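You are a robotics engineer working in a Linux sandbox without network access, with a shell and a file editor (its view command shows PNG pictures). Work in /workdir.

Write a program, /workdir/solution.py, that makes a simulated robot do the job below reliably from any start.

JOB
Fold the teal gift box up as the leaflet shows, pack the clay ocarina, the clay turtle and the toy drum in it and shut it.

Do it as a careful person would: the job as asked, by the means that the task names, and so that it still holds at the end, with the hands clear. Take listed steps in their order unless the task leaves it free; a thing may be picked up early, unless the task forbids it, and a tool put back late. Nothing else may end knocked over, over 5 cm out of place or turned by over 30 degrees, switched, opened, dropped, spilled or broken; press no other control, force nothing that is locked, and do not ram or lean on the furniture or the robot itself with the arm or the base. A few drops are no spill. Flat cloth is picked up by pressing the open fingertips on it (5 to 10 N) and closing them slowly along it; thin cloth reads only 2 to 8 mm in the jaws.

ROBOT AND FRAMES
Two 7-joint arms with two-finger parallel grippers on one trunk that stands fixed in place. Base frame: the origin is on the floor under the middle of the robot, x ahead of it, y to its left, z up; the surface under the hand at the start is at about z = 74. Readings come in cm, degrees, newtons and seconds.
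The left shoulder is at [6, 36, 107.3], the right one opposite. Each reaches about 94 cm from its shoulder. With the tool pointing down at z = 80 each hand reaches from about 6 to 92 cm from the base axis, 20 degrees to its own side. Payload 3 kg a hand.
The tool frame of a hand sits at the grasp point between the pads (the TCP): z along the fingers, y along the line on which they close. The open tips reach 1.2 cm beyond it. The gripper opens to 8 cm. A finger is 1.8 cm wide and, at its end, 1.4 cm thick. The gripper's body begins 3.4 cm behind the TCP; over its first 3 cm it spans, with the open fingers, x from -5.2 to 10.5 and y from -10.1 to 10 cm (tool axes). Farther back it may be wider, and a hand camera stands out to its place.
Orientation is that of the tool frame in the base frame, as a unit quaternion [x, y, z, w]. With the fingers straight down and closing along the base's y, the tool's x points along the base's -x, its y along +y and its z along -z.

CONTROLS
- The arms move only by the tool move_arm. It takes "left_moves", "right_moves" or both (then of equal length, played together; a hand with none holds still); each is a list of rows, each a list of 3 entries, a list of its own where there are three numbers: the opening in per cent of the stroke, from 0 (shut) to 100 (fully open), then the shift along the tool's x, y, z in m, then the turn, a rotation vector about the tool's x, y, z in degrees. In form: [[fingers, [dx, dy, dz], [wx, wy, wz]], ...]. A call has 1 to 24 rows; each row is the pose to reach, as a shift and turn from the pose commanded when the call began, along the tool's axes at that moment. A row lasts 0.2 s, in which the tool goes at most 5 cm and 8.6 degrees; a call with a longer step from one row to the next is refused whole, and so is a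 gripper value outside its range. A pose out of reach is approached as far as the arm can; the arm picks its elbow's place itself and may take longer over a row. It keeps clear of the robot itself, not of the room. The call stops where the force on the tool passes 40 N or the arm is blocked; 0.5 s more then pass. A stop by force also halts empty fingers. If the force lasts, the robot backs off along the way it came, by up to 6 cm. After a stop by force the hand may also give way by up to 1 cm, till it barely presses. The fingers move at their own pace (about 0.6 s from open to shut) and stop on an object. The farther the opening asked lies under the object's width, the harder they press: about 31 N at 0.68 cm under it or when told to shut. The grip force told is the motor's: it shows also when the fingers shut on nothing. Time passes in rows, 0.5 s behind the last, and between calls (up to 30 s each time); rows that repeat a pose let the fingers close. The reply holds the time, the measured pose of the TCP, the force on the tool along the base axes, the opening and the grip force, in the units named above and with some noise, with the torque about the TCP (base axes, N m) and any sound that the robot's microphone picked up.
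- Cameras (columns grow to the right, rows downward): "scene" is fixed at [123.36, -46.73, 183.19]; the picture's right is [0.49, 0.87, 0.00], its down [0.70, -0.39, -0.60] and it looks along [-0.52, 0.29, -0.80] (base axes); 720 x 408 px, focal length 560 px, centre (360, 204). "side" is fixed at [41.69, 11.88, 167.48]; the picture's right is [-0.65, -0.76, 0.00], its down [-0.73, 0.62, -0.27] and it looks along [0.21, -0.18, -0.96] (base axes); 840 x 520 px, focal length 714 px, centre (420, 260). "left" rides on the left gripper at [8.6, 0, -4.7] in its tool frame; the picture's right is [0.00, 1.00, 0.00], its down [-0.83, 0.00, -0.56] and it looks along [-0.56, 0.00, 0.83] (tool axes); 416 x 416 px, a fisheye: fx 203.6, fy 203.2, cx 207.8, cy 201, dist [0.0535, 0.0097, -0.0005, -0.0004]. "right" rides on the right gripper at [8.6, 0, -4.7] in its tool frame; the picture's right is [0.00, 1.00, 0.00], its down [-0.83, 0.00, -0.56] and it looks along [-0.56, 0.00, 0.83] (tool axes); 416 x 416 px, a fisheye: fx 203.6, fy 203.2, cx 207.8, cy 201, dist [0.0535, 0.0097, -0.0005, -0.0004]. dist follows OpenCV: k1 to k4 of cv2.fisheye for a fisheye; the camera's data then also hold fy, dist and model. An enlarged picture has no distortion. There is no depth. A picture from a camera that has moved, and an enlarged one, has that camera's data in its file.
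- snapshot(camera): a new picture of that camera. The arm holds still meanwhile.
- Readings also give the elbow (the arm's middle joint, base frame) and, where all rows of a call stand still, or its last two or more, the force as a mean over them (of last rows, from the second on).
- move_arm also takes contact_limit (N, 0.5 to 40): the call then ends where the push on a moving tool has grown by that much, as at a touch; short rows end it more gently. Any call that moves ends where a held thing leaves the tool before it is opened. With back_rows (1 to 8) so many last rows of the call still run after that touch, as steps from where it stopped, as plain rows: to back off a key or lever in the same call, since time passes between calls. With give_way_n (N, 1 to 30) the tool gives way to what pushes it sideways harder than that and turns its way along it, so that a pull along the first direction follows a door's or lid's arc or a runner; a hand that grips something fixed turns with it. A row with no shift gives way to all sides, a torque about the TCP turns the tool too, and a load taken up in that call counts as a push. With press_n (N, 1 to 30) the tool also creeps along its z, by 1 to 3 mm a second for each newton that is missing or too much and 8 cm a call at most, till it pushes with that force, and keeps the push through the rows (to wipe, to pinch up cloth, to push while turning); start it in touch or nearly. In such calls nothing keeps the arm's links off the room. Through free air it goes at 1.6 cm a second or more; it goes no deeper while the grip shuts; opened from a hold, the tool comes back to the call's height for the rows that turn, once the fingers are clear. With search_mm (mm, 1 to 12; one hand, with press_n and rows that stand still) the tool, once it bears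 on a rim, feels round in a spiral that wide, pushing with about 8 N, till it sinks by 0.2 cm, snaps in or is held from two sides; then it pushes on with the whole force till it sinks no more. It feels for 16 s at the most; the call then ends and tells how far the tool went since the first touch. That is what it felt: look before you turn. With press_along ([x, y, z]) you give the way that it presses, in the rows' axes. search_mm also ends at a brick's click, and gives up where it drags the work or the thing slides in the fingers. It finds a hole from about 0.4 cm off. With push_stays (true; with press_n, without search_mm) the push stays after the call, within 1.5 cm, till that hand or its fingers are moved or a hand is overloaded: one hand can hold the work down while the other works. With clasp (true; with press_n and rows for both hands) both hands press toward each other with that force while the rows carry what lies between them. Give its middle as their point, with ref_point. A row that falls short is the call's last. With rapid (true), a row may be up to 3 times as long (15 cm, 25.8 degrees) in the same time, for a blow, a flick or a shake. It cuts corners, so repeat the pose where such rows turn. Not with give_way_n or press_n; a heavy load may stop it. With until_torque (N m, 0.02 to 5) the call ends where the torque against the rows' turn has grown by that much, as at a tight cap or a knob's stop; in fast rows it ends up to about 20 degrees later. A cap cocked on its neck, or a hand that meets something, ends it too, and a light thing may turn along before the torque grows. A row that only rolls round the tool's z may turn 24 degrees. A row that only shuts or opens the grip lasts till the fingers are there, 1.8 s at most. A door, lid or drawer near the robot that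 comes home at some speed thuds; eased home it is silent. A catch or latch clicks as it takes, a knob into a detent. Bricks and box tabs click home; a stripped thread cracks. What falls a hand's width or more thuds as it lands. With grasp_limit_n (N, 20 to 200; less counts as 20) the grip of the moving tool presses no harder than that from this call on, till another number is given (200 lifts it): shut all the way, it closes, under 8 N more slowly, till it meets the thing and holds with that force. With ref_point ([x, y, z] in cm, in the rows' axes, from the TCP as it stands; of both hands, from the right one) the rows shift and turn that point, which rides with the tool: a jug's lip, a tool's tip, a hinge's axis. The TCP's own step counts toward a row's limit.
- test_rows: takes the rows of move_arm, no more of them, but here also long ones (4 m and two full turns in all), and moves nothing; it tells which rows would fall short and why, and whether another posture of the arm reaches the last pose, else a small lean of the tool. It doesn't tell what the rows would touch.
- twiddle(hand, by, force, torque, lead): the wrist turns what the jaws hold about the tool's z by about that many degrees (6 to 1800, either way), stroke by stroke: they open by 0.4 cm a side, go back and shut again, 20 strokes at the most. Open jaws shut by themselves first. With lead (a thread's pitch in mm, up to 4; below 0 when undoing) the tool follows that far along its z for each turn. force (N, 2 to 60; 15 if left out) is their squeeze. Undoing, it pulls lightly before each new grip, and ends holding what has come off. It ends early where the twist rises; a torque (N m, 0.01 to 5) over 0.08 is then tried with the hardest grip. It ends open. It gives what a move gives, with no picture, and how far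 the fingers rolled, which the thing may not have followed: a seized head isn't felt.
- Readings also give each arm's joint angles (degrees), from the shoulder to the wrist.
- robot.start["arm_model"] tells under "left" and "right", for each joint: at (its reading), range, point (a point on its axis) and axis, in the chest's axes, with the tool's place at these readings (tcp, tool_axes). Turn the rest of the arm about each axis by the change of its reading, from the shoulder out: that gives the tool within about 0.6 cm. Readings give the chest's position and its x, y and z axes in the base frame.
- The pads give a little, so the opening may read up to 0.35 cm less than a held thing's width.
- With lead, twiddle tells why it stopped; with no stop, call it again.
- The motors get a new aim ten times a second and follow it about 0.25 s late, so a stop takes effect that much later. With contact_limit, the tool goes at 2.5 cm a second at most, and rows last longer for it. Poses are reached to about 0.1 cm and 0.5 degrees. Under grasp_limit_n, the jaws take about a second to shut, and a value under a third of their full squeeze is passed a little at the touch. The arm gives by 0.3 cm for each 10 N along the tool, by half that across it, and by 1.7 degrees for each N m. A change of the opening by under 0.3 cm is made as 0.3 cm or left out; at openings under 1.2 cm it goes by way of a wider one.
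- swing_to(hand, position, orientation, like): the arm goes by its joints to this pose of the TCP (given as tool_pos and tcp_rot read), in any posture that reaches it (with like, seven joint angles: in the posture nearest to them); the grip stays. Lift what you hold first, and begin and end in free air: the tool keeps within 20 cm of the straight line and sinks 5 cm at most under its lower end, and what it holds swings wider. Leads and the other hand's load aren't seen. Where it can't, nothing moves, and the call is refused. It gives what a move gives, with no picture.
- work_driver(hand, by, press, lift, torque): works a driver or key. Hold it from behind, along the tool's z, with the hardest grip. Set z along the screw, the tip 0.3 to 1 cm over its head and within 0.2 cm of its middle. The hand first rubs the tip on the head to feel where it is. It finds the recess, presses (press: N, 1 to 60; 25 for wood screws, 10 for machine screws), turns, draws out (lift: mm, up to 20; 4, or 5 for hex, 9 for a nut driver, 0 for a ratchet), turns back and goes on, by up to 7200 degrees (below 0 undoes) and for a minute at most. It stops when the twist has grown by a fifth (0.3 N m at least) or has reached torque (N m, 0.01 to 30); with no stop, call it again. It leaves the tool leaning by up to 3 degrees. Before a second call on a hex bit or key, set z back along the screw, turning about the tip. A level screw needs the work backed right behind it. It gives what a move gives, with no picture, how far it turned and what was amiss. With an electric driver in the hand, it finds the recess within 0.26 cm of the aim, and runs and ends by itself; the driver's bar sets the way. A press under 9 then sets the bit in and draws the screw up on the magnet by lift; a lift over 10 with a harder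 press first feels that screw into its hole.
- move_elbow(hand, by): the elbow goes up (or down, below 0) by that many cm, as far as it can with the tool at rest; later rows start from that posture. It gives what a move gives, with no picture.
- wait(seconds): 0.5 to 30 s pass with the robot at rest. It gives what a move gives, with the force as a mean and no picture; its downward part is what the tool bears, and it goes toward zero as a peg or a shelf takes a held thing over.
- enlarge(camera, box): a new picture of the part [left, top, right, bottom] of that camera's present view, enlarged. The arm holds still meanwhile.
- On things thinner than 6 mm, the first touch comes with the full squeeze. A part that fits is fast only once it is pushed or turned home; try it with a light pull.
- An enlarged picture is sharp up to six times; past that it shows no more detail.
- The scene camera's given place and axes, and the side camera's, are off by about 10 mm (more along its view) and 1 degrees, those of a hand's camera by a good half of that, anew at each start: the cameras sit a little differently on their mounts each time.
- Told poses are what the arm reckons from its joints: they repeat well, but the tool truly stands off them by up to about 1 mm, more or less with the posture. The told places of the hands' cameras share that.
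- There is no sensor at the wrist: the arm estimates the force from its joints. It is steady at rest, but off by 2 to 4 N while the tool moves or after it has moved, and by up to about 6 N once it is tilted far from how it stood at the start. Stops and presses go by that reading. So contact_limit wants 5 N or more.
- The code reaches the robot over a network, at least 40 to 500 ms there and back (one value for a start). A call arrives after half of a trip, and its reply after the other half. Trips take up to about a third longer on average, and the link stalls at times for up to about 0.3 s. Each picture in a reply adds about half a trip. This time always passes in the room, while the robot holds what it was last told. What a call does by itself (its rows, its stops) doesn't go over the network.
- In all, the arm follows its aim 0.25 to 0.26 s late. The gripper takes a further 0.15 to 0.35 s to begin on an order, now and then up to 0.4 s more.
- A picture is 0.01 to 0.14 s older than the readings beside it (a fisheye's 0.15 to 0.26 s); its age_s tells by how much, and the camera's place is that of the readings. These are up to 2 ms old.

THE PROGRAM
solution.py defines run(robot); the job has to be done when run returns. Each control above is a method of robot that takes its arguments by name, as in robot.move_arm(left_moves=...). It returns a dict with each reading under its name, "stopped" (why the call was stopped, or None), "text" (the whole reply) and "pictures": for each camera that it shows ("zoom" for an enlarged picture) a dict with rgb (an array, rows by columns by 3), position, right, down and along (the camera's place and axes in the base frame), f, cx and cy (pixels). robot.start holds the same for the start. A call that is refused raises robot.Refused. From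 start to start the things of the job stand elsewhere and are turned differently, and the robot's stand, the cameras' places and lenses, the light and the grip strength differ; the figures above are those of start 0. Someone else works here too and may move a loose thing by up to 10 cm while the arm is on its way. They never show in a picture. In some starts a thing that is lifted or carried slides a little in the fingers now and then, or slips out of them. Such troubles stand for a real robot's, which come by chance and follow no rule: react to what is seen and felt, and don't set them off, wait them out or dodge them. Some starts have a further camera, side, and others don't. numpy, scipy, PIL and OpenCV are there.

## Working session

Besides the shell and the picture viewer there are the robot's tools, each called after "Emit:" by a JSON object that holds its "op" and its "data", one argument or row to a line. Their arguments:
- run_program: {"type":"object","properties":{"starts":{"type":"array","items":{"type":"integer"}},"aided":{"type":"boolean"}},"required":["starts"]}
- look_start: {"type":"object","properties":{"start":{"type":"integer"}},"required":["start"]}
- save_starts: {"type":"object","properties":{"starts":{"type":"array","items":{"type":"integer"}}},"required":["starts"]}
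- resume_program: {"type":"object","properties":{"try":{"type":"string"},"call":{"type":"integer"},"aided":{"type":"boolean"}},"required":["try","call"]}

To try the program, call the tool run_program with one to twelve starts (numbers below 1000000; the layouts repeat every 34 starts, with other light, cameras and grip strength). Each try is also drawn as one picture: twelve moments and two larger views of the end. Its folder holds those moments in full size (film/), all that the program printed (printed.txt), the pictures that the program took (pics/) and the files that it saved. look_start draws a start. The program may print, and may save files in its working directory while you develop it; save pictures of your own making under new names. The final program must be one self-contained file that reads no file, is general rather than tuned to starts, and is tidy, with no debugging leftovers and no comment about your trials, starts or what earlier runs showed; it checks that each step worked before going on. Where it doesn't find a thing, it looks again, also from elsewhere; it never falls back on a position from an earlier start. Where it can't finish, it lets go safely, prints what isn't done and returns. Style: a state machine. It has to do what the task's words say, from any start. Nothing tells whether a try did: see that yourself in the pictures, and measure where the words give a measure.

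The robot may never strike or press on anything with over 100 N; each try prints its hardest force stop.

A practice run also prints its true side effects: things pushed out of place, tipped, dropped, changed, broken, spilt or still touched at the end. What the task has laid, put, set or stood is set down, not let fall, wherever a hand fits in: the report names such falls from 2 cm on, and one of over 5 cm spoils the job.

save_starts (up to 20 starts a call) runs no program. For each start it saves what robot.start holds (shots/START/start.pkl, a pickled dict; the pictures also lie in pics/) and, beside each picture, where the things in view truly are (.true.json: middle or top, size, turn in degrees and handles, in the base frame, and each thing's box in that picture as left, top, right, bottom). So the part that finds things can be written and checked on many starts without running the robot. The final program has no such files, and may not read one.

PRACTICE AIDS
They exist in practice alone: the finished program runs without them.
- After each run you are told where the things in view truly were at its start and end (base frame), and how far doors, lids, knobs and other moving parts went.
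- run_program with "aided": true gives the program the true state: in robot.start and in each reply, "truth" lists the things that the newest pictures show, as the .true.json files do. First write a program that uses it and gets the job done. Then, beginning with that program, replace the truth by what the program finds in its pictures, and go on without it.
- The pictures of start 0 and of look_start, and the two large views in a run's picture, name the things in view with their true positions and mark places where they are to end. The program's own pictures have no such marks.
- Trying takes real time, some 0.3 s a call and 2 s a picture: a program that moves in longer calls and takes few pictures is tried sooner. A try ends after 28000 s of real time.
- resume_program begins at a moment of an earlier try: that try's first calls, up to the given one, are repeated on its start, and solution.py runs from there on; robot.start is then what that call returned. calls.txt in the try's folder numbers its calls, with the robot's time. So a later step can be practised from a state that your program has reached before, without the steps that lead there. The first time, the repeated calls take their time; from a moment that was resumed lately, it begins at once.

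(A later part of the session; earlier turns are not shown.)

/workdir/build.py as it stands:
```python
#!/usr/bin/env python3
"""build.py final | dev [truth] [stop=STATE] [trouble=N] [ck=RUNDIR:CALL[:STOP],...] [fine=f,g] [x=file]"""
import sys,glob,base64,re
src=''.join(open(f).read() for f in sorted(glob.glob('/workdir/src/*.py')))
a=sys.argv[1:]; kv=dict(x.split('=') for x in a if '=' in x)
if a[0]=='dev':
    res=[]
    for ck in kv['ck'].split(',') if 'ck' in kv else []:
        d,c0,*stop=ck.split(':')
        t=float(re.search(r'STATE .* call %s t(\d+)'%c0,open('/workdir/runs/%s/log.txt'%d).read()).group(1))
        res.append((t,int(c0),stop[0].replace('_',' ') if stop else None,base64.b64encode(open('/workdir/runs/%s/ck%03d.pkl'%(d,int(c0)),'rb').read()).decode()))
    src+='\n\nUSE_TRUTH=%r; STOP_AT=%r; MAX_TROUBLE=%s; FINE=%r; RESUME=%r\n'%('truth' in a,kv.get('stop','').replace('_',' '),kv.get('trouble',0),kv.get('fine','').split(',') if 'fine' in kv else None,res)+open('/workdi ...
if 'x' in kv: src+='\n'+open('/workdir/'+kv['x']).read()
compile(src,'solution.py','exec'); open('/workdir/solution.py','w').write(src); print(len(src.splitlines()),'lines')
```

```bash
cd /workdir; grep -v -E "^FULL|views_from|resync|TOYS" runs/112*/log.txt | sed -E 's/ q \[[^]]*\] \[[^]]*\]//' | cut -c1-150; grep -c FULL runs/112*/log.txt
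```

```text
STATE wings call 245 t521
  246 t522 swing left [0.4, -2.2, 26.2, 126.9, 1.2, 55.2, -64.7] [-16.0, -2.6, 42.4, 126.8, 2.1, 55.3, -65.3] 
  247 t524 swing right [20.8, -5.8, 1.1, 131.4, 0.1, 54.5, -67.4] [-15.7, -7.2, 37.0, 131.2, 5.2, 54.7, -71.4] 
  248 t528 hold_lid/send  R(-4.66 19.55 1.48|0 -1 1|4.0) box -0.1 0.4 t21 iw=91
  249 t530 swing right elbow [8.3, 26.8, 25.0, 143.0, -10.3, 13.1, -47.9] [-10.7, 33.5, 38.9, 140.5, -41.4, 18.2, -25.2]  
  250 t530 hold/send  R(-4.73 19.58 1.19|0 -1 0|4.0) box -0.1 0.5 t23 
  251 t532 touch/send*  R(-4.70 19.60 0.38|-0 -2 1|4.0) box -0.0 0.7 t27 
  252 t533 press/send  R(-4.68 19.59 0.33|-4 2 24|4.0) box -0.0 0.7 t27 
  253 t536 fold_wing/send  L(14.78 20.29 3.89|2 1 0|0.0) box -0.0 0.7 t27 
  254 t538 swing left elbow [3.4, 18.3, 25.9, 153.6, -0.1, 5.8, -62.9] [-25.3, 27.1, 44.4, 149.5, -51.6, 12.9, -24.8]  
  255 t541 fold_wing/send  L(14.86 20.25 4.03|1 1 2|0.0) box -0.0 0.7 t27 
  256 t543 lift_edge/send  L(13.76 20.26 1.51|0 0 1|0.0) box -0.0 0.7 t27 
  257 t544 touch/send  L(13.66 20.19 0.39|2 0 2|0.0) box -0.0 0.7 t27 
  258 t547 touch/send*  L(13.61 20.25 0.01|1 1 1|0.0) box -0.0 0.7 t27 
  259 t548 lift_edge/send  L(13.55 20.15 0.03|1 1 1|0.0) box -0.0 0.7 t27 
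  260 t550 touch/send*  L(12.80 20.17 0.03|2 -1 1|0.0) box -0.0 0.7 t27 
  261 t551 lift_edge/send  L(12.76 20.17 0.03|9 -1 2|0.0) box -0.0 0.7 t27 
  262 t552 lift_edge/send  L(12.77 20.19 0.03|12 -2 2|0.0) box -0.0 0.7 t27 
  263 t555 lift_edge/send  L(11.43 20.19 2.76|11 3 5|0.0) box -0.0 0.7 t27 lw=46
  264 t556 lift_edge/send  L(13.72 20.26 1.93|2 -1 1|0.0) box -0.0 0.7 t27 lw=19
  265 t560 push_over/send  L(12.15 20.11 0.33|1 1 1|0.0) box -0.0 0.7 t27 
  266 t566 push_over/send  L(5.65 20.10 2.16|3 0 4|0.0) box -0.0 0.7 t27 lw=141 lfe=90
  267 t566 push_over/send  L(5.46 20.10 1.96|4 -1 3|0.0) box -0.0 0.7 t27 lw=146
  268 t570 push_over/send  L(4.95 20.16 0.62|3 -0 6|0.0) box -0.0 0.7 t27 lw=171
  269 t572 push_over/send  L(8.98 20.12 3.15|1 0 0|0.0) box -0.0 0.7 t27 lw=92
  270 t574 fold_wing/send  L(18.08 13.91 16.02|1 0 -1|0.0) box -0.0 0.7 t27 
  271 t577 release_lid/send  R(-4.66 12.78 13.46|1 -1 2|4.0) 
  272 t578 rise/send  L(18.69 13.94 18.63|1 1 0|0.0) R(-5.35 12.76 15.98|1 -1 1|4.0) 
  274 t583 swing left [-66.1, 21.4, 97.0, 125.9, -24.7, 59.3, -46.3] [5.2, -2.1, 21.4, 126.8, 0.9, 55.4, -64.6] 
  275 t587 swing right [-82.6, 20.4, 107.8, 130.7, -22.9, 58.0, -50.2] [20.7, -6.0, 1.4, 131.6, -0.1, 54.4, -67.3] 
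LOOK 277 (61.1 -2.5 89.0) mis 0.031 cpu 0.3 err -0.08 -0.10 -0.0 bw=25/26 l=2/-0 f=47/46 lw=94/92 rw=-0/0
STATE wings call 277 t587
  278 t589 swing left [5.2, -2.1, 21.3, 126.8, 0.9, 55.4, -64.6] [-15.5, -2.6, 42.0, 126.8, 2.0, 55.4, -65.4] 
  279 t591 swing right [20.7, -6.0, 1.4, 131.6, -0.1, 54.4, -67.2] [-16.2, -7.7, 37.6, 131.5, 5.5, 54.9, -71.5] 
  280 t595 hold_lid/send  L(4.61 19.42 1.54|1 0 1|4.0) box 0.0 0.4 t20 
  281 t597 swing left elbow [10.9, 30.0, 26.3, 137.2, -14.8, 16.2, -42.4] [-6.0, 36.7, 39.7, 135.1, -40.8, 21.5, -23.9]  
  282 t597 hold/send  L(4.68 19.58 1.24|1 1 2|4.0) box 0.0 0.5 t22 
  283 t599 touch/send*  L(4.55 19.59 0.39|2 1 0|4.0) box 0.0 0.7 t26 
  284 t600 press/send  L(4.57 19.54 0.36|4 6 24|4.0) box 0.0 0.7 t26 
  285 t604 fold_wing/send  R(-14.91 20.21 3.83|0 0 2|0.0) box 0.0 0.7 t26 
  286 t605 swing right elbow [0.1, 15.7, 26.6, 157.6, 13.7, 4.3, -76.9] [-31.4, 24.3, 43.9, 153.9, -51.5, 10.0, -28.4]  
  287 t608 fold_wing/send  R(-15.01 20.21 3.96|0 -0 1|0.0) box 0.0 0.7 t26 
  288 t610 lift_edge/send  R(-13.83 20.20 1.42|-1 -1 2|0.0) box 0.0 0.7 t26 
  289 t611 touch/send  R(-13.57 20.18 0.36|-0 -2 2|0.0) box 0.0 0.7 t26 
  290 t614 touch/send*  R(-13.62 20.17 -0.01|-0 -0 3|0.0) box 0.0 0.7 t26 
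  291 t615 lift_edge/send  R(-13.55 20.19 0.00|-0 -1 4|0.0) box 0.0 0.7 t26 
  292 t617 touch/send*  R(-12.84 20.25 0.00|-2 -1 1|0.0) box 0.0 0.7 t26 
  293 t618 lift_edge/send  R(-12.80 20.25 -0.01|-8 -0 2|0.0) box 0.0 0.7 t26 
  294 t618 lift_edge/send  R(-12.79 20.27 -0.01|-11 1 3|0.0) box 0.0 0.7 t26 
  295 t622 lift_edge/send  R(-11.50 20.20 2.70|-10 2 5|0.0) box 0.0 0.7 t26 rw=44
  296 t624 lift_edge/send  R(-13.78 20.19 1.95|0 -1 -0|0.0) box 0.0 0.7 t26 rw=18
  297 t627 push_over/send  R(-12.15 20.20 0.25|1 0 2|0.0) box 0.0 0.7 t26 
  298 t632 push_over/send  R(-5.67 20.12 2.14|-0 -2 4|0.0) box 0.0 0.7 t26 rw=140
  299 t633 push_over/send  R(-5.46 20.11 1.87|-1 -0 4|0.0) box 0.0 0.7 t26 rw=147
  300 t637 push_over/send  R(-4.92 20.10 0.64|1 -1 5|0.0) box 0.0 0.7 t26 rw=171
  301 t639 push_over/send  R(-9.01 20.15 3.15|-0 -1 2|0.0) box 0.0 0.7 t26 rw=92
  302 t641 fold_wing/send  R(-17.98 13.93 15.94|0 -1 -0|0.0) box 0.0 0.7 t26 
  303 t645 release_lid/send  L(4.85 12.85 13.26|-0 0 -1|4.0) 
  304 t646 rise/send  L(5.53 12.92 15.96|-0 -1 -0|4.0) R(-18.65 13.92 18.68|1 -2 0|0.0) 
  306 t652 swing left [-69.7, 15.6, 99.4, 126.8, -18.5, 57.1, -50.7] [8.7, -2.2, 17.9, 127.0, 0.8, 55.3, -65.1] 
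  307 t656 swing right [-79.1, 25.2, 105.6, 130.4, -28.4, 60.1, -45.8] [22.9, -6.2, -0.8, 131.7, -0.3, 54.6, -66.5] 
LOOK 309 (61.1 -2.3 89.1) mis 0.034 cpu 0.2 err -0.04 -0.12 0.1 bw=25/26 l=2/-0 f=46/46 lw=96/92 rw=93/92
STATE wings call 309 t656
## The box is folded, packed and shut.
END t656 lw=92 rw=92 rbe=82 lbe=84 f=46 ls=90 rs=89 l=-0 bw=26 wt=88 rfe=90 iw=91 lfe=90
0
```

```bash
cd /workdir; sed -n 224,246p runs/103_start157/calls.txt | tr '\n' ';'; echo; ls runs/103_start157 runs/112_start157 | head -20; sed -n 164,188p runs/102_start143/calls.txt | tr '\n' ';'
```

```text
224 483.0 s enlarge;225 484.8 s swing_to;226 488.8 s move_arm;227 490.2 s move_elbow;228 491.0 s move_arm;229 492.5 s move_arm;230 493.9 s move_arm;231 497.1 s move_arm;232 498.8 s move_elbow;233 501.8 s move_arm;234 503.2 s move_arm;235 505.0 s move_arm;236 507.5 s move_arm;237 508.3 s move_arm;238 509.4 s move_arm;239 510.6 s move_arm;240 511.8 s move_arm;241 513.3 s move_arm;242 516.7 s move_arm;243 520.7 s swing_to;244 520.8 s enlarge;245 521.0 s enlarge;246 522.7 s swing_to;
runs/103_start157:
calls.txt
ck245.pkl
film.png
log.txt
printed.txt
solution.py

runs/112_start157:
calls.txt
ck245.pkl
ck277.pkl
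ck309.pkl
film.png
log.txt
look277.pkl
look309.pkl
printed.txt
solution.py
164 361.6 s enlarge;165 364.9 s move_arm;166 367.6 s move_arm;167 370.9 s move_arm;168 372.4 s move_arm;169 374.2 s move_arm;170 375.5 s move_arm;171 377.4 s move_arm;172 379.6 s move_arm;173 382.5 s move_arm;174 383.5 s move_arm;175 385.8 s move_arm;176 386.0 s enlarge;177 386.2 s enlarge;178 389.3 s move_arm;179 394.1 s move_arm;180 396.2 s move_arm;181 399.3 s move_arm;182 400.8 s move_arm;183 402.2 s move_arm;184 405.7 s move_arm;185 407.2 s swing_to;186 407.4 s enlarge;187 407.6 s enlarge;188 409.9 s swing_to;
```

```bash
cd /workdir; cp runs/103_start157/ck245.pkl runs/103_start157/ck224.pkl; echo "STATE wings call 224 t483" >> runs/103_start157/log.txt; ./build.py dev trouble=1 ck=103_start157:224:pack
```

```text
1831 lines
```

Emit:
{"op": "resume_program", "data": {
  "try": "103_start157",
  "call": 224,
  "aided": true
}}

```text
start 157: the program crashed; ended at 586 s after 52 calls; force stops 1, the hardest at 40 N; side effects: none; picture: runs/113_start157/film.png
truly, at the start (base frame, cm): teal gift box middle [59.7, -3.4, 74.1], turned 96.0 degrees; clay ocarina middle [77.4, 12.1, 75.1], turned -88.0 degrees; teal gift box inside top [59.6, -3.5, 74.3], turned 96.0 degrees; clay turtle middle [66.6, 15.2, 75.1], turned 84.0 degrees; toy drum middle [46.2, 11.9, 75.1], turned -163.0 degrees; teal gift box left side middle [60.8, -13.6, 74.1], turned to -0.0 degrees (shut 90.0, open 0.0); leaflet middle [68.9, 33.4, 87.3], turned -4.0 degrees; teal gift box left back ear middle [51.1, -14.6, 74.1], turned to 0.0 degrees (shut 90.0, open 0.0); teal gift box left front ear middle [70.5, -12.6, 74.1], turned to -0.0 degrees (shut 90.0, open 0.0); teal gift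 box back wall middle [50.1, -4.4, 74.1], turned to -0.0 degrees (shut 90.0, open 0.0); teal gift box front wall middle [69.4, -2.4, 74.1], turned to -0.0 degrees (shut 90.0, open 0.0); teal gift box wall top middle [72.3, -2.1, 74.1], turned to -0.0 degrees (shut 90.0, open 0.0); teal gift box left lid wing middle [41.5, -14.5, 74.1], turned to 0.0 degrees (shut 90.0, open 0.0); teal gift box inner wall middle [75.1, -1.9, 74.1], turned to -0.0 degrees (shut 90.0, open 0.0); teal gift box right side middle [58.7, 6.7, 74.1], turned to -0.0 degrees (shut 90.0, open 0.0); teal gift box lid middle [40.9, -5.4, 74.1], turned to -0.0 degrees (shut 90.0, open 0.0)
truly, at the end (base frame, cm): teal gift box middle [61.2, -2.3, 74.1], turned 88.0 degrees; clay ocarina middle [77.4, 12.1, 75.1], turned -88.0 degrees; teal gift box inside top [61.1, -2.3, 74.3], turned 88.0 degrees; clay turtle middle [66.6, 15.2, 75.1], turned 84.0 degrees; toy drum middle [46.2, 11.9, 75.1], turned -163.0 degrees; teal gift box right lid wing middle [44.4, 5.4, 81.3], turned to 91.6 degrees (shut 90.0, open 0.0); teal gift box left lid wing middle [43.0, -10.8, 79.6], turned to 0.8 degrees (shut 90.0, open 0.0); teal gift box lid flap middle [37.0, -1.5, 84.4], turned to 46.3 degrees (shut 90.0, open 0.0); teal gift box left back ear middle [53.9, -6.9, 76.7], turned to 82.6 degrees (shut 90.0, open 0.0); teal gift box right back ear middle [54.3, 2.8, 76.7], turned to 83.7 degrees (shut 90.0, open 0.0); teal gift box left side middle [61.0, -10.0, 76.7], turned to 89.1 degrees (shut 90.0, open 0.0); teal gift box right side middle [61.5, 5.4, 76.7], turned to 89.5 degrees (shut 90.0, open 0.0); teal gift box lid middle [43.6, -1.7, 79.4], turned to -0.3 degrees (shut 90.0, open 0.0); teal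 gift box back wall middle [51.8, -2.0, 75.3], turned to 26.7 degrees (shut 90.0, open 0.0); teal gift box wall top middle [68.1, -2.5, 79.3], turned to 88.2 degrees (shut 90.0, open 0.0); teal gift box left front ear middle [67.9, -7.3, 76.7], turned to 89.6 degrees (shut 90.0, open 0.0)
truly, parts that move: teal gift box left side turns from 90 (shut) to 0 (open) degrees: -0 at the start, -0 to 150.9 on the way, 89.1 at the end; teal gift box left back ear turns from 90 (shut) to 0 (open) degrees: 0 at the start, -41.8 to 159.3 on the way, 82.6 at the end; teal gift box left front ear turns from 90 (shut) to 0 (open) degrees: -0 at the start, -41.9 to 162.1 on the way, 89.6 at the end; teal gift box back wall turns from 90 (shut) to 0 (open) degrees: -0 at the start, -0.8 to 87.1 on the way, 26.7 at the end; teal gift box front wall turns from 90 (shut) to 0 (open) degrees: -0 at the start, -0 to 90.5 on the way, 89.4 at the end; teal gift box wall top turns from 90 (shut) to 0 (open) degrees: -0 at the start, -0 to 96.7 on the way, 88.2 at the end; teal gift box left lid wing turns from 90 (shut) to 0 (open) degrees: 0 at the start, 0 to 0.9 on the way, 0.8 at the end; teal gift box inner wall turns from 90 (shut) to 0 (open) degrees: -0 at the start, -3.6 to 109.4 on the way, 91 at the end
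ings are from after the stop); the commanded pose is now the measured one

During handling of the above exception, another exception occurred:

Traceback (most recent call last):
  File "solution.py", line 1828, in run
    try: job.run(state0)
         ~~~~~~~^^^^^^^^
  File "solution.py", line 1690, in run
    self.let_go()
    ~~~~~~~~~~~^^
  File "solution.py", line 1824, in let_go
    try: job.look()
         ~~~~~~~~^^
  File "solution.py", line 1393, in look
    views = self.views_of_box() if attempt != 2 else self.overview(0)
            ~~~~~~~~~~~~~~~~~^^
  File "solution.py", line 1374, in views_of_box
    return self.views_from({hand: self.box.pose((15 * SIDE[hand], (span.min() + span.max()) / 2, 28),
           ~~~~~~~~~~~~~~~^^^^^^^^^^^^^^^^^^^^^^^^^^^^^^^^^^^^^^^^^^^^^^^^^^^^^^^^^^^^^^^^^^^^^^^^^^^
  File "solution.py", line 1366, in views_from
    self.arms.set_elbows(ELBOWS_UP)
    ~~~~~~~~~~~~~~~~~~~~^^^^^^^^^^^
  File "solution.py", line 260, in set_elbows
    self.swing(hand, self.aim[hand], angles.tolist())
    ~~~~~~~~~~^^^^^^^^^^^^^^^^^^^^^^^^^^^^^^^^^^^^^^^
  File "solution.py", line 249, in swing
    self.reply = self.robot.swing_to(hand=hand, position=pose.place.tolist(), like=list(like),
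                 ~~~~~~~~~~~~~~~~~~~^^^^^^^^^^^^^^^^^^^^^^^^^^^^^^^^^^^^^^^^^^^^^^^^^^^^^^^^^^
  File "solution.py", line 1731, in swing_to
    s.n+=1; a=s.job.arms.reply[k['hand']+'_joint angles']; r=s.take(s.r.swing_to(**k)); log('  %d t%.0f swing'%(s.n,s.time),k['hand'],a,r[k['hand']+'_joint angles'],r['stopped'] or ''); return r
                                                                    ~~~~~~~~~~~~^^^^^
Refused: it found no way there; nothing moved
```

```bash
cd /workdir; cp dev/final_v2.py solution.py; grep -v -E "^FULL|views_from|resync|TOYS" runs/113*/log.txt | cut -c1-250 | head -20; grep FULL runs/113*/log.txt | sed 's/\\n/\n/g' | cut -c1-200
```

```text
STATE wings call 224 t483
  225 t484 swing right [3.8, -6.0, 17.8, 131.3, 1.9, 54.3, -68.8] [-15.9, -7.2, 37.1, 131.2, 5.0, 54.5, -71.1] 
  226 t488 hold_lid/send  R(-4.74 19.53 1.52|-0 -0 2|4.0) box -0.0 0.4 t21 rfe=90 iw=91
  227 t490 swing right elbow [8.2, 26.7, 25.0, 142.9, -9.9, 13.4, -48.3] [-11.1, 33.5, 39.3, 140.5, -40.7, 18.6, -26.1]  
  228 t491 hold/send  R(-4.78 19.54 1.15|1 0 1|4.0) box -0.0 0.5 t24 
  229 t492 touch/send*  R(-4.77 19.53 0.38|0 1 2|4.0) box -0.0 0.7 t27  q [-11.4, -1.9, 37.8, 126.3, 1.4, 55.3, -65.3] [-1.1, 32.0, 28.8, 141.1, -49.4, 11.3, -16.9]
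  230 t494 press/send  R(-4.77 19.52 0.33|-4 2 24|4.0) box -0.0 0.7 t27 
  231 t497 fold_wing/send  L(14.87 20.23 3.91|2 2 2|0.0) box -0.0 0.7 t27  q [4.7, 17.9, 25.2, 153.4, 3.7, 6.4, -66.1] [-0.6, 32.0, 28.5, 140.9, -49.6, 11.4, -16.6]
  232 t498 swing left elbow [4.7, 17.9, 25.2, 153.4, 3.7, 6.4, -66.1] [-23.2, 26.0, 42.9, 150.0, -47.4, 12.0, -28.2]  
  233 t502 fold_wing/send  L(15.00 20.22 4.00|2 -0 0|0.0) box -0.0 0.7 t27  q [5.1, 17.8, 22.9, 149.9, -26.8, 15.3, 52.2] [-0.6, 32.0, 28.5, 141.0, -49.5, 11.4, -16.6]
  234 t503 lift_edge/send  L(13.90 20.30 1.55|2 2 1|0.0) box -0.0 0.7 t27 
  235 t505 touch/send  L(13.61 20.14 0.27|2 0 1|0.0) box -0.0 0.7 t27  q [13.2, 25.3, 15.0, 145.9, -33.5, 11.5, 58.9] [-0.6, 32.0, 28.5, 141.0, -49.5, 11.4, -16.6]
  236 t507 touch/send*  L(13.59 20.17 0.02|1 1 2|0.0) box -0.0 0.7 t27  q [13.7, 25.7, 14.5, 145.7, -33.9, 11.1, 59.2] [-0.6, 32.0, 28.5, 140.9, -49.5, 11.4, -16.6]
  237 t508 lift_edge/send  L(13.47 20.24 0.02|1 1 1|0.0) box -0.0 0.7 t27 
  238 t509 touch/send*  L(13.16 20.22 0.04|1 1 1|0.0) box -0.0 0.7 t27  q [14.1, 25.8, 14.6, 145.5, -33.7, 11.3, 59.6] [-0.6, 32.0, 28.5, 140.9, -49.5, 11.3, -16.6]
  239 t510 lift_edge/send  L(12.90 20.18 0.00|2 -0 0|0.0) box -0.0 0.7 t27 
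  240 t511 touch/send*  L(12.79 20.13 0.04|3 -1 1|0.0) box -0.0 0.7 t27  q [14.5, 26.0, 14.8, 145.0, -33.4, 11.7, 59.7] [-0.6, 32.0, 28.5, 140.9, -49.5, 11.3, -16.6]
  241 t512 lift_edge/send  L(12.75 20.13 0.04|9 -3 2|0.0) box -0.0 0.7 t27 
  242 t516 lift_edge/send  L(11.46 20.18 2.79|9 2 2|0.0) box -0.0 0.7 t27 lw=45
  243 t517 lift_edge/send  L(13.79 20.28 1.93|1 1 0|0.0) box -0.0 0.7 t27 lw=18
FULL "time_s: 578.7
left_tool_pos: [41.53, 2.61, 75.61]
left_tcp_rot: [0.71, 0.702, -0.041, 0.042]
left_contact_force: [-3.0, 2.5, 7.1]
left_torque: [-0.15, 0.06, -0.01]
left_opening: 3.98
left_grasp_force: 0.5
left_joint angles: [1.9, 35.2, 31.5, 135.8, -50.0, 15.2, -14.1]
left_elbow: [29.8, 30.9, 129.11]
right_tool_pos: [40.62, -15.09, 75.22]
right_tcp_rot: [0.008, 1.0, 0.0, 0.001]
right_contact_force: [2.1, -0.1, 1.4]
right_torque: [-0.09, 0.29, -0.13]
right_opening: 0.99
right_grasp_force: 0.1
right_joint angles: [7.0, 24.4, 15.3, 149.2, -42.2, 9.5, 63.7]
right_elbow: [25.9, -31.29, 132.81]
right joints allow a turn about the tool's z of: [140.0, -290.0]
chest position: [0.04, -0.02, 107.3]
chest axes: [[1.0, 0.0, -0.0002], [0.0, 1.0, 0.0], [0.0002, 0.0, 1.0]]
stops so far: 1, the hardest at 40 N
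stopped in row 6 (right hand): the force on the tool passed its limit at 40 N (the readings are from after the stop); the commanded pose is now the measured one"
```

```bash
cd /workdir; ls; ls src dev | head -80; wc -l src/*.py; tail -30 runs/113_start157/log.txt | cut -c1-200
```

```text
build.py
dev
geo0.py
last.sh
lg.sh
lo.sh
mont.py
ov.sh
pics
qq.sh
runs
shots
show0.py
solution.py
src
start0
v
dev:
adopt.py
desks.pkl
e1.py
e2.py
e3.py
e4.py
e5.py
e6.py
e7.py
e8.py
ears.py
ends.py
f1.py
f10.py
f11.py
f12.py
f13.py
f14.py
f15.py
f16.py
f17.py
f2.py
f3.py
f4.py
f5.py
f6.py
f7.py
f8.py
f9.py
final_v1.py
final_v2.py
fk.py
hook.py
k1.py
k2.py
k3.py
k4.py
leaf.py
lib0.py
lib1.py
load.py
m.py
mkdesk.py
p1.py
p2.py
p3.py
p4.py
p5.py
p6.py
p7.py
p8.py
probe.py
rect.py
s1.py
sub.py
tops.py
v1.py
v10.py
v11.py
v12.py
v13.py
v14.py
v15.py
v16.py
v17.py
v18.py
v19.py
v2.py
v3.py
v9.py
x1.py
x10.py
x11.py
x2.py
x3.py
x4.py
x5.py
x6.py
x7.py
   50 src/a_head.py
  246 src/b_arms.py
   93 src/c_box.py
  256 src/d_eyes.py
  176 src/e_plan.py
  497 src/f_steps.py
  382 src/g_job.py
 1700 total
         ~~~~~~~~^^
  File "solution.py", line 1393, in look
    views = self.views_of_box() if attempt != 2 else self.overview(0)
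            ~~~~~~~~~~~~~~~~~^^
  File "solution.py", line 1374, in views_of_box
    return self.views_from({hand: self.box.pose((15 * SIDE[hand], (span.min() + span.max()) / 2, 28),
           ~~~~~~~~~~~~~~~^^^^^^^^^^^^^^^^^^^^^^^^^^^^^^^^^^^^^^^^^^^^^^^^^^^^^^^^^^^^^^^^^^^^^^^^^^^
                                                outward(hand), opening=8) for hand in HANDS})
                                                ^^^^^^^^^^^^^^^^^^^^^^^^^^^^^^^^^^^^^^^^^^^^^
  File "solution.py", line 1366, in views_from
    self.arms.set_elbows(ELBOWS_UP)
    ~~~~~~~~~~~~~~~~~~~~^^^^^^^^^^^
  File "solution.py", line 260, in set_elbows
    self.swing(hand, self.aim[hand], angles.tolist())
    ~~~~~~~~~~^^^^^^^^^^^^^^^^^^^^^^^^^^^^^^^^^^^^^^^
  File "solution.py", line 249, in swing
    self.reply = self.robot.swing_to(hand=hand, position=pose.place.tolist(), like=list(like),
                 ~~~~~~~~~~~~~~~~~~~^^^^^^^^^^^^^^^^^^^^^^^^^^^^^^^^^^^^^^^^^^^^^^^^^^^^^^^^^^
                                     orientation=Rotation.from_matrix(pose.axes).as_quat().tolist())
                                     ^^^^^^^^^^^^^^^^^^^^^^^^^^^^^^^^^^^^^^^^^^^^^^^^^^^^^^^^^^^^^^^
  File "solution.py", line 1731, in swing_to
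    s.n+=1; a=s.job.arms.reply[k['hand']+'_joint angles']; r=s.take(s.r.swing_to(**k)); log('  %d t%.0f swing'%(s.n,s.time),k['hand'],a,r[k['hand']+'_joint angles'],r['stopped'] or ''); return r
                                                                    ~~~~~~~~~~~~^^^^^
           ~~~~~~~~~~~~^^
Refused: it found no way there; nothing moved
```

```bash
cd /workdir; cat src/b_arms.py
```

```text
# ---------------------------------------------------------------- arms

TIP = 1.25              # fingertips beyond the TCP
FINGER = 1.25           # from a finger's pad to its back
HALF_WIDTH = 0.9        # half a finger's width
GRASP_LEVEL = 0.45      # fingertips over the floor when they take a toy
WRIST = 21.0            # wrist above the TCP, along the tool
REACH, FULL_REACH = 69.6, 71.7      # from the shoulder to the forearm's end: with ease, and at the most
ELBOW_ROOM = 28.5       # nearer to the trunk than this, two hands get in each other's way
FOREARM_ROOM = 13.5     # from the middle of the forearm's end to anything beside it
SHOULDER = {'left': vec(6, 36, 107.3), 'right': vec(6, -36, 107.3)}
MID_HEADING = {'left': 95.0, 'right': 230.0}    # middle of each wrist's travel
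ELBOWS_UP = {'left': 15.0, 'right': 22.0}       # third joint, for elbows that stand up and only a little out
ELBOWS_OUT = {'left': 45.0, 'right': 42.0}      # the same, for forearms that keep apart close to the trunk
ELBOW_IN = {'left': -26.0}                      # the same, for an elbow that keeps off the leaflet's top
DOWN = np.diag([1.0, -1.0, -1.0])

Pose = namedtuple('Pose', 'place axes opening')


def attitude(head, lean, roll):
    """Upright axes turned to a heading, leaned toward it and rolled toward its left."""
    return Rotation.from_euler('ZXY', [head, -roll, lean], degrees=True).as_matrix()


def hand_angles(hand, axes):
    """Heading (within the wrist's travel), lean and roll of a tool orientation."""
    head, roll, lean = Rotation.from_matrix(axes @ DOWN).as_euler('ZXY', degrees=True)
    return vec((head - MID_HEADING[hand] + 180) % 360 + MID_HEADING[hand] - 180, lean, -roll)


def twist(hand, pose):
    """How far the last joint stands from the middle of its travel in that pose, with the elbow up."""
    x, y, _ = pose.place - WRIST * pose.axes[:, 2] - SHOULDER[hand]
    return abs(hand_angles(hand, pose.axes)[0] - np.degrees(np.arctan2(y, x)) - 180 + 45 * SIDE[hand])


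def forearm_end(hand, pose):
    """The forearm ends beside the wrist, toward the shoulder."""
    along = pose.axes[:, 2]
    wrist = pose.place - WRIST * along
    toward = np.cross(np.cross(along, SHOULDER[hand] - wrist), along)
    return wrist + 8.8 * toward / np.linalg.norm(toward)


def stretch(hand, pose):
    """Distance from the shoulder to the forearm's end in that pose."""
    return np.linalg.norm(forearm_end(hand, pose) - SHOULDER[hand])


def within_reach(hand, pose):
    """That pose, drawn toward the shoulder as far as need be."""
    toward = SHOULDER[hand] - pose.place
    return pose._replace(place=pose.place + lack(REACH, stretch(hand, pose)) * toward / np.linalg.norm(toward))


def safe_drop(z):
    """How far the TCP may sink in one row from that height, so that a thing in its way is not struck hard."""
    return max(0.85, (z - TABLE - 8) / 2)


class Frame:
    """A frame on the table. With mirror set its first axis is flipped."""

    def __init__(self, x, y, yaw=0.0, mirror=False, z=TABLE):
        self.origin, self.mirror = vec(x, y, z), mirror
        self.axes = attitude(yaw, 0, 0) @ np.diag([-1.0 if mirror else 1.0, 1.0, 1.0])

    def world(self, points):
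        return self.origin + np.asarray(points, float) @ self.axes.T

    def local(self, points):
        return (np.asarray(points, float) - self.origin) @ self.axes

    def pose(self, point, head, lean=0.0, roll=0.0, opening=0.0, ahead=0.0, aside=0.0):
        """The pose that puts one spot of the fingertips' plane at point.

        The camera side of the hand faces head. The spot lies ahead (toward head) and aside
        (toward head + 90) of the middle between the tips.
        """
        turn = self.axes @ attitude(head, lean, roll)
        x, z = turn[:, 0], -turn[:, 2]
        return Pose(self.world(point) - turn @ vec(ahead, aside, -TIP), np.c_[x, np.cross(z, x), z], opening)


class Arms:
    """Moves the hands through poses given in the base frame and keeps the latest readings."""

    def __init__(self, robot):
        self.robot = robot
        self.reply = robot.start
        self.aim = {hand: self.measured(hand) for hand in HANDS}
        self.stale = set()      # hands whose aim was last taken from a reading under load
        self.clicks = 0
        self.upset = False

    def measured(self, hand):
        axes = Rotation.from_quat(self.reply[hand + '_tcp_rot']).as_matrix()
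        return Pose(vec(*self.reply[hand + '_tool_pos']), axes, min(8.0, self.opening(hand)))

    def opening(self, hand):
        return self.reply[hand + '_opening']

    def grips(self, hand):
        return self.opening(hand) > self.aim[hand].opening + 0.1 and self.reply[hand + '_grasp_force'] > 5

    def holds_toy(self, hand):
        return self.grips(hand) and self.aim[hand].opening == 0 and self.opening(hand) > 2.5

    def force(self, hand):
        return vec(*self.reply[hand + '_contact_force'])

    def tips(self, hand):
        pose = self.measured(hand)
        return pose.place + TIP * pose.axes[:, 2]

    def shifted(self, hand, shift, opening=None):
        aim = self.aim[hand]
        return Pose(aim.place + shift, aim.axes, aim.opening if opening is None else opening)

    def raised(self, hand, by, opening=None):
        return self.shifted(hand, vec(0, 0, by), opening)

    def between(self, hand, start, end):
        return self._rows({hand: [end]}, 2, 15, {hand: start})[hand]

    def _rows(self, ways, step, turn, starts):
        """Cuts the ways into short rows, the same number for each hand."""
        rows = {hand: [] for hand in ways}
        last = dict(starts)
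        for index in range(len(next(iter(ways.values())))):
            legs = {}
            for hand, way in ways.items():
                legs[hand] = [np.r_[pose.place, hand_angles(hand, pose.axes), pose.opening]
                              for pose in (last[hand], way[index])]
                last[hand] = way[index]
            count = 1
            for a, b in legs.values():
                dh, dl, dr = np.abs(b - a)[3:6]
                angle = np.sqrt(dh ** 2 + dl ** 2 + dr ** 2 + 2 * dh * dl * sind(max(abs(a[5]), abs(b[5]))))
                count = max(count, int(np.ceil(max(np.linalg.norm((b - a)[:3]) / step, angle / turn) - 1e-6)))
            share = 0.0
            while share < 1 - 1e-6:
                share = min(1.0, share + 1 / count,
                            *[share + safe_drop(a[2] + (b[2] - a[2]) * share) / (a[2] - b[2])
                              for a, b in legs.values() if b[2] < a[2]])
                for hand, (a, b) in legs.items():
                    v = a + (b - a) * share
                    rows[hand].append(Pose(v[:3], attitude(*v[3:6]) @ DOWN, v[6]))
        return rows

    def _send(self, rows, leeway, options):
        """One call of move_arm; the aims follow what the robot then holds."""
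        moves = {}
        for hand, poses in rows.items():
            place, axes, _ = self.aim[hand]
            moves[hand + '_moves'] = [
                [float(np.clip(pose.opening * 12.5, 0, 100)), ((pose.place - place) @ axes / 100).tolist(),
                 np.degrees(Rotation.from_matrix(axes.T @ pose.axes).as_rotvec()).tolist()] for pose in poses]
        self.reply = self.robot.move_arm(**moves, **options)
        self.clicks += sum(line.count('click') for line in self.reply['text'].splitlines() if line.startswith('heard'))
        stop = self.reply['stopped'] or ''
        let_slip = re.search(r'row (\d+).*left the tool', stop)
        gentle = 'press_n' in options or 'as much' in stop or let_slip
        trouble = stop if stop and not gentle else None
        for hand, poses in rows.items():
            goal, now = poses[-1], self.measured(hand)
            short = hand + ' hand out of reach' in self.reply['text']
            off = np.linalg.norm(goal.place - now.place)
            turned = np.degrees(Rotation.from_matrix(goal.axes.T @ now.axes).magnitude())
            if stop or gentle or short:
                self.aim[hand] = Pose(now.place, goal.axes if gentle and turned < 1.7 else now.axes, goal.opening)
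                self.stale.add(hand)
                if short and not stop and off > leeway:
                    trouble = 'the %s hand fell short of its pose' % hand
                continue
            free = np.linalg.norm(goal.place - self.aim[hand].place) > 1 and np.linalg.norm(self.force(hand)) < 4.5
            if free and (hand in self.stale or off > 0.25 or turned > 0.9):
                goal = Pose(now.place, now.axes if turned > 0.9 else goal.axes, goal.opening)
                self.stale.discard(hand)
            self.aim[hand] = goal
        if trouble:
            raise Failed(trouble)
        if let_slip:    # card slides out of the fingers in many a step; a lost toy shows in their opening
            rest = {hand: poses[int(let_slip.group(1)):] for hand, poses in rows.items()}
            return any(rest.values()) and self.move(rest, 4.9, 8.5, leeway, **options)
        return bool(stop)

    def move(self, ways, step=4.5, turn=8.0, leeway=0.7, **options):
        """Plays equally long lists of poses together; they may fall short by leeway. Tells whether a touch ended that."""
        rows = self._rows(ways, step, turn, self.aim)
        if len(next(iter(rows.values()))) <= 24:
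            return self._send(rows, leeway, options)
        if self._send({hand: poses[:24] for hand, poses in rows.items()}, leeway, options):
            return True
        return self.move({hand: poses[24:] for hand, poses in rows.items()}, 4.9, 8.5, leeway, **options)

    def swing(self, hand, pose, like):
        self.reply = self.robot.swing_to(hand=hand, position=pose.place.tolist(), like=list(like),
                                         orientation=Rotation.from_matrix(pose.axes).as_quat().tolist())
        self.aim[hand] = self.measured(hand)._replace(opening=self.aim[hand].opening)

    def set_elbows(self, rolls):
        """Brings the elbows, which wander, to that posture. The hands have to be in free air."""
        for hand, roll in rolls.items():
            angles = vec(*self.reply[hand + '_joint angles'])
            off = angles[2] - roll
            if abs(off) > 12:
                angles[[0, 2, 4]] += off, -off, -angles[4]
                self.swing(hand, self.aim[hand], angles.tolist())

    def make_room(self, hand):
        """Close to the trunk, lowers an elbow that stands outward: that takes its forearm away from the other one."""
        _, pitch, roll, *_ = self.reply[hand + '_joint angles']
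        if self.aim[hand].place[0] < 52 and pitch * sind(roll) > 2:
            self.reply = self.robot.move_elbow(hand=hand, by=-2.5)
            self.stale.add(hand)

    def unwind(self):
        """Swings an arm whose wrist has turned over up and back into the posture of the start."""
        for hand in HANDS:
            angles = self.reply[hand + '_joint angles']
            if abs(angles[4]) > 120 or angles[5] < -15:
                (x, y, _), axes, opening = self.aim[hand]
                upright = attitude(hand_angles(hand, axes)[0], 0, 0) @ DOWN
                high = Pose(vec(np.clip(x, 45, 65), y + 6 * SIDE[hand], TABLE + 34), upright, opening)
                self.swing(hand, high, self.robot.start[hand + '_joint angles'])

    def go(self, hand, *poses, **options):
        return self.move({hand: poses}, **options)

    def touch(self, hand, goal, step=0.3):
        """Goes toward goal till the hand meets something."""
        return self.go(hand, goal, step=step, contact_limit=5)

    def press(self, hand, force, way=None, stay=False):
        """Presses straight down with that force, on the spot or along a way."""
        aim = self.aim[hand]
        self.go(hand, *way or [aim] * 4, press_n=force, push_stays=stay, press_along=(-aim.axes[2]).tolist())

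    def grip(self, hand, pose, force):
        """Shuts the fingers in that pose and tells the width of what they hold."""
        self.go(hand, *[pose._replace(opening=0.0)] * 3, grasp_limit_n=force)
        return self.opening(hand)
```

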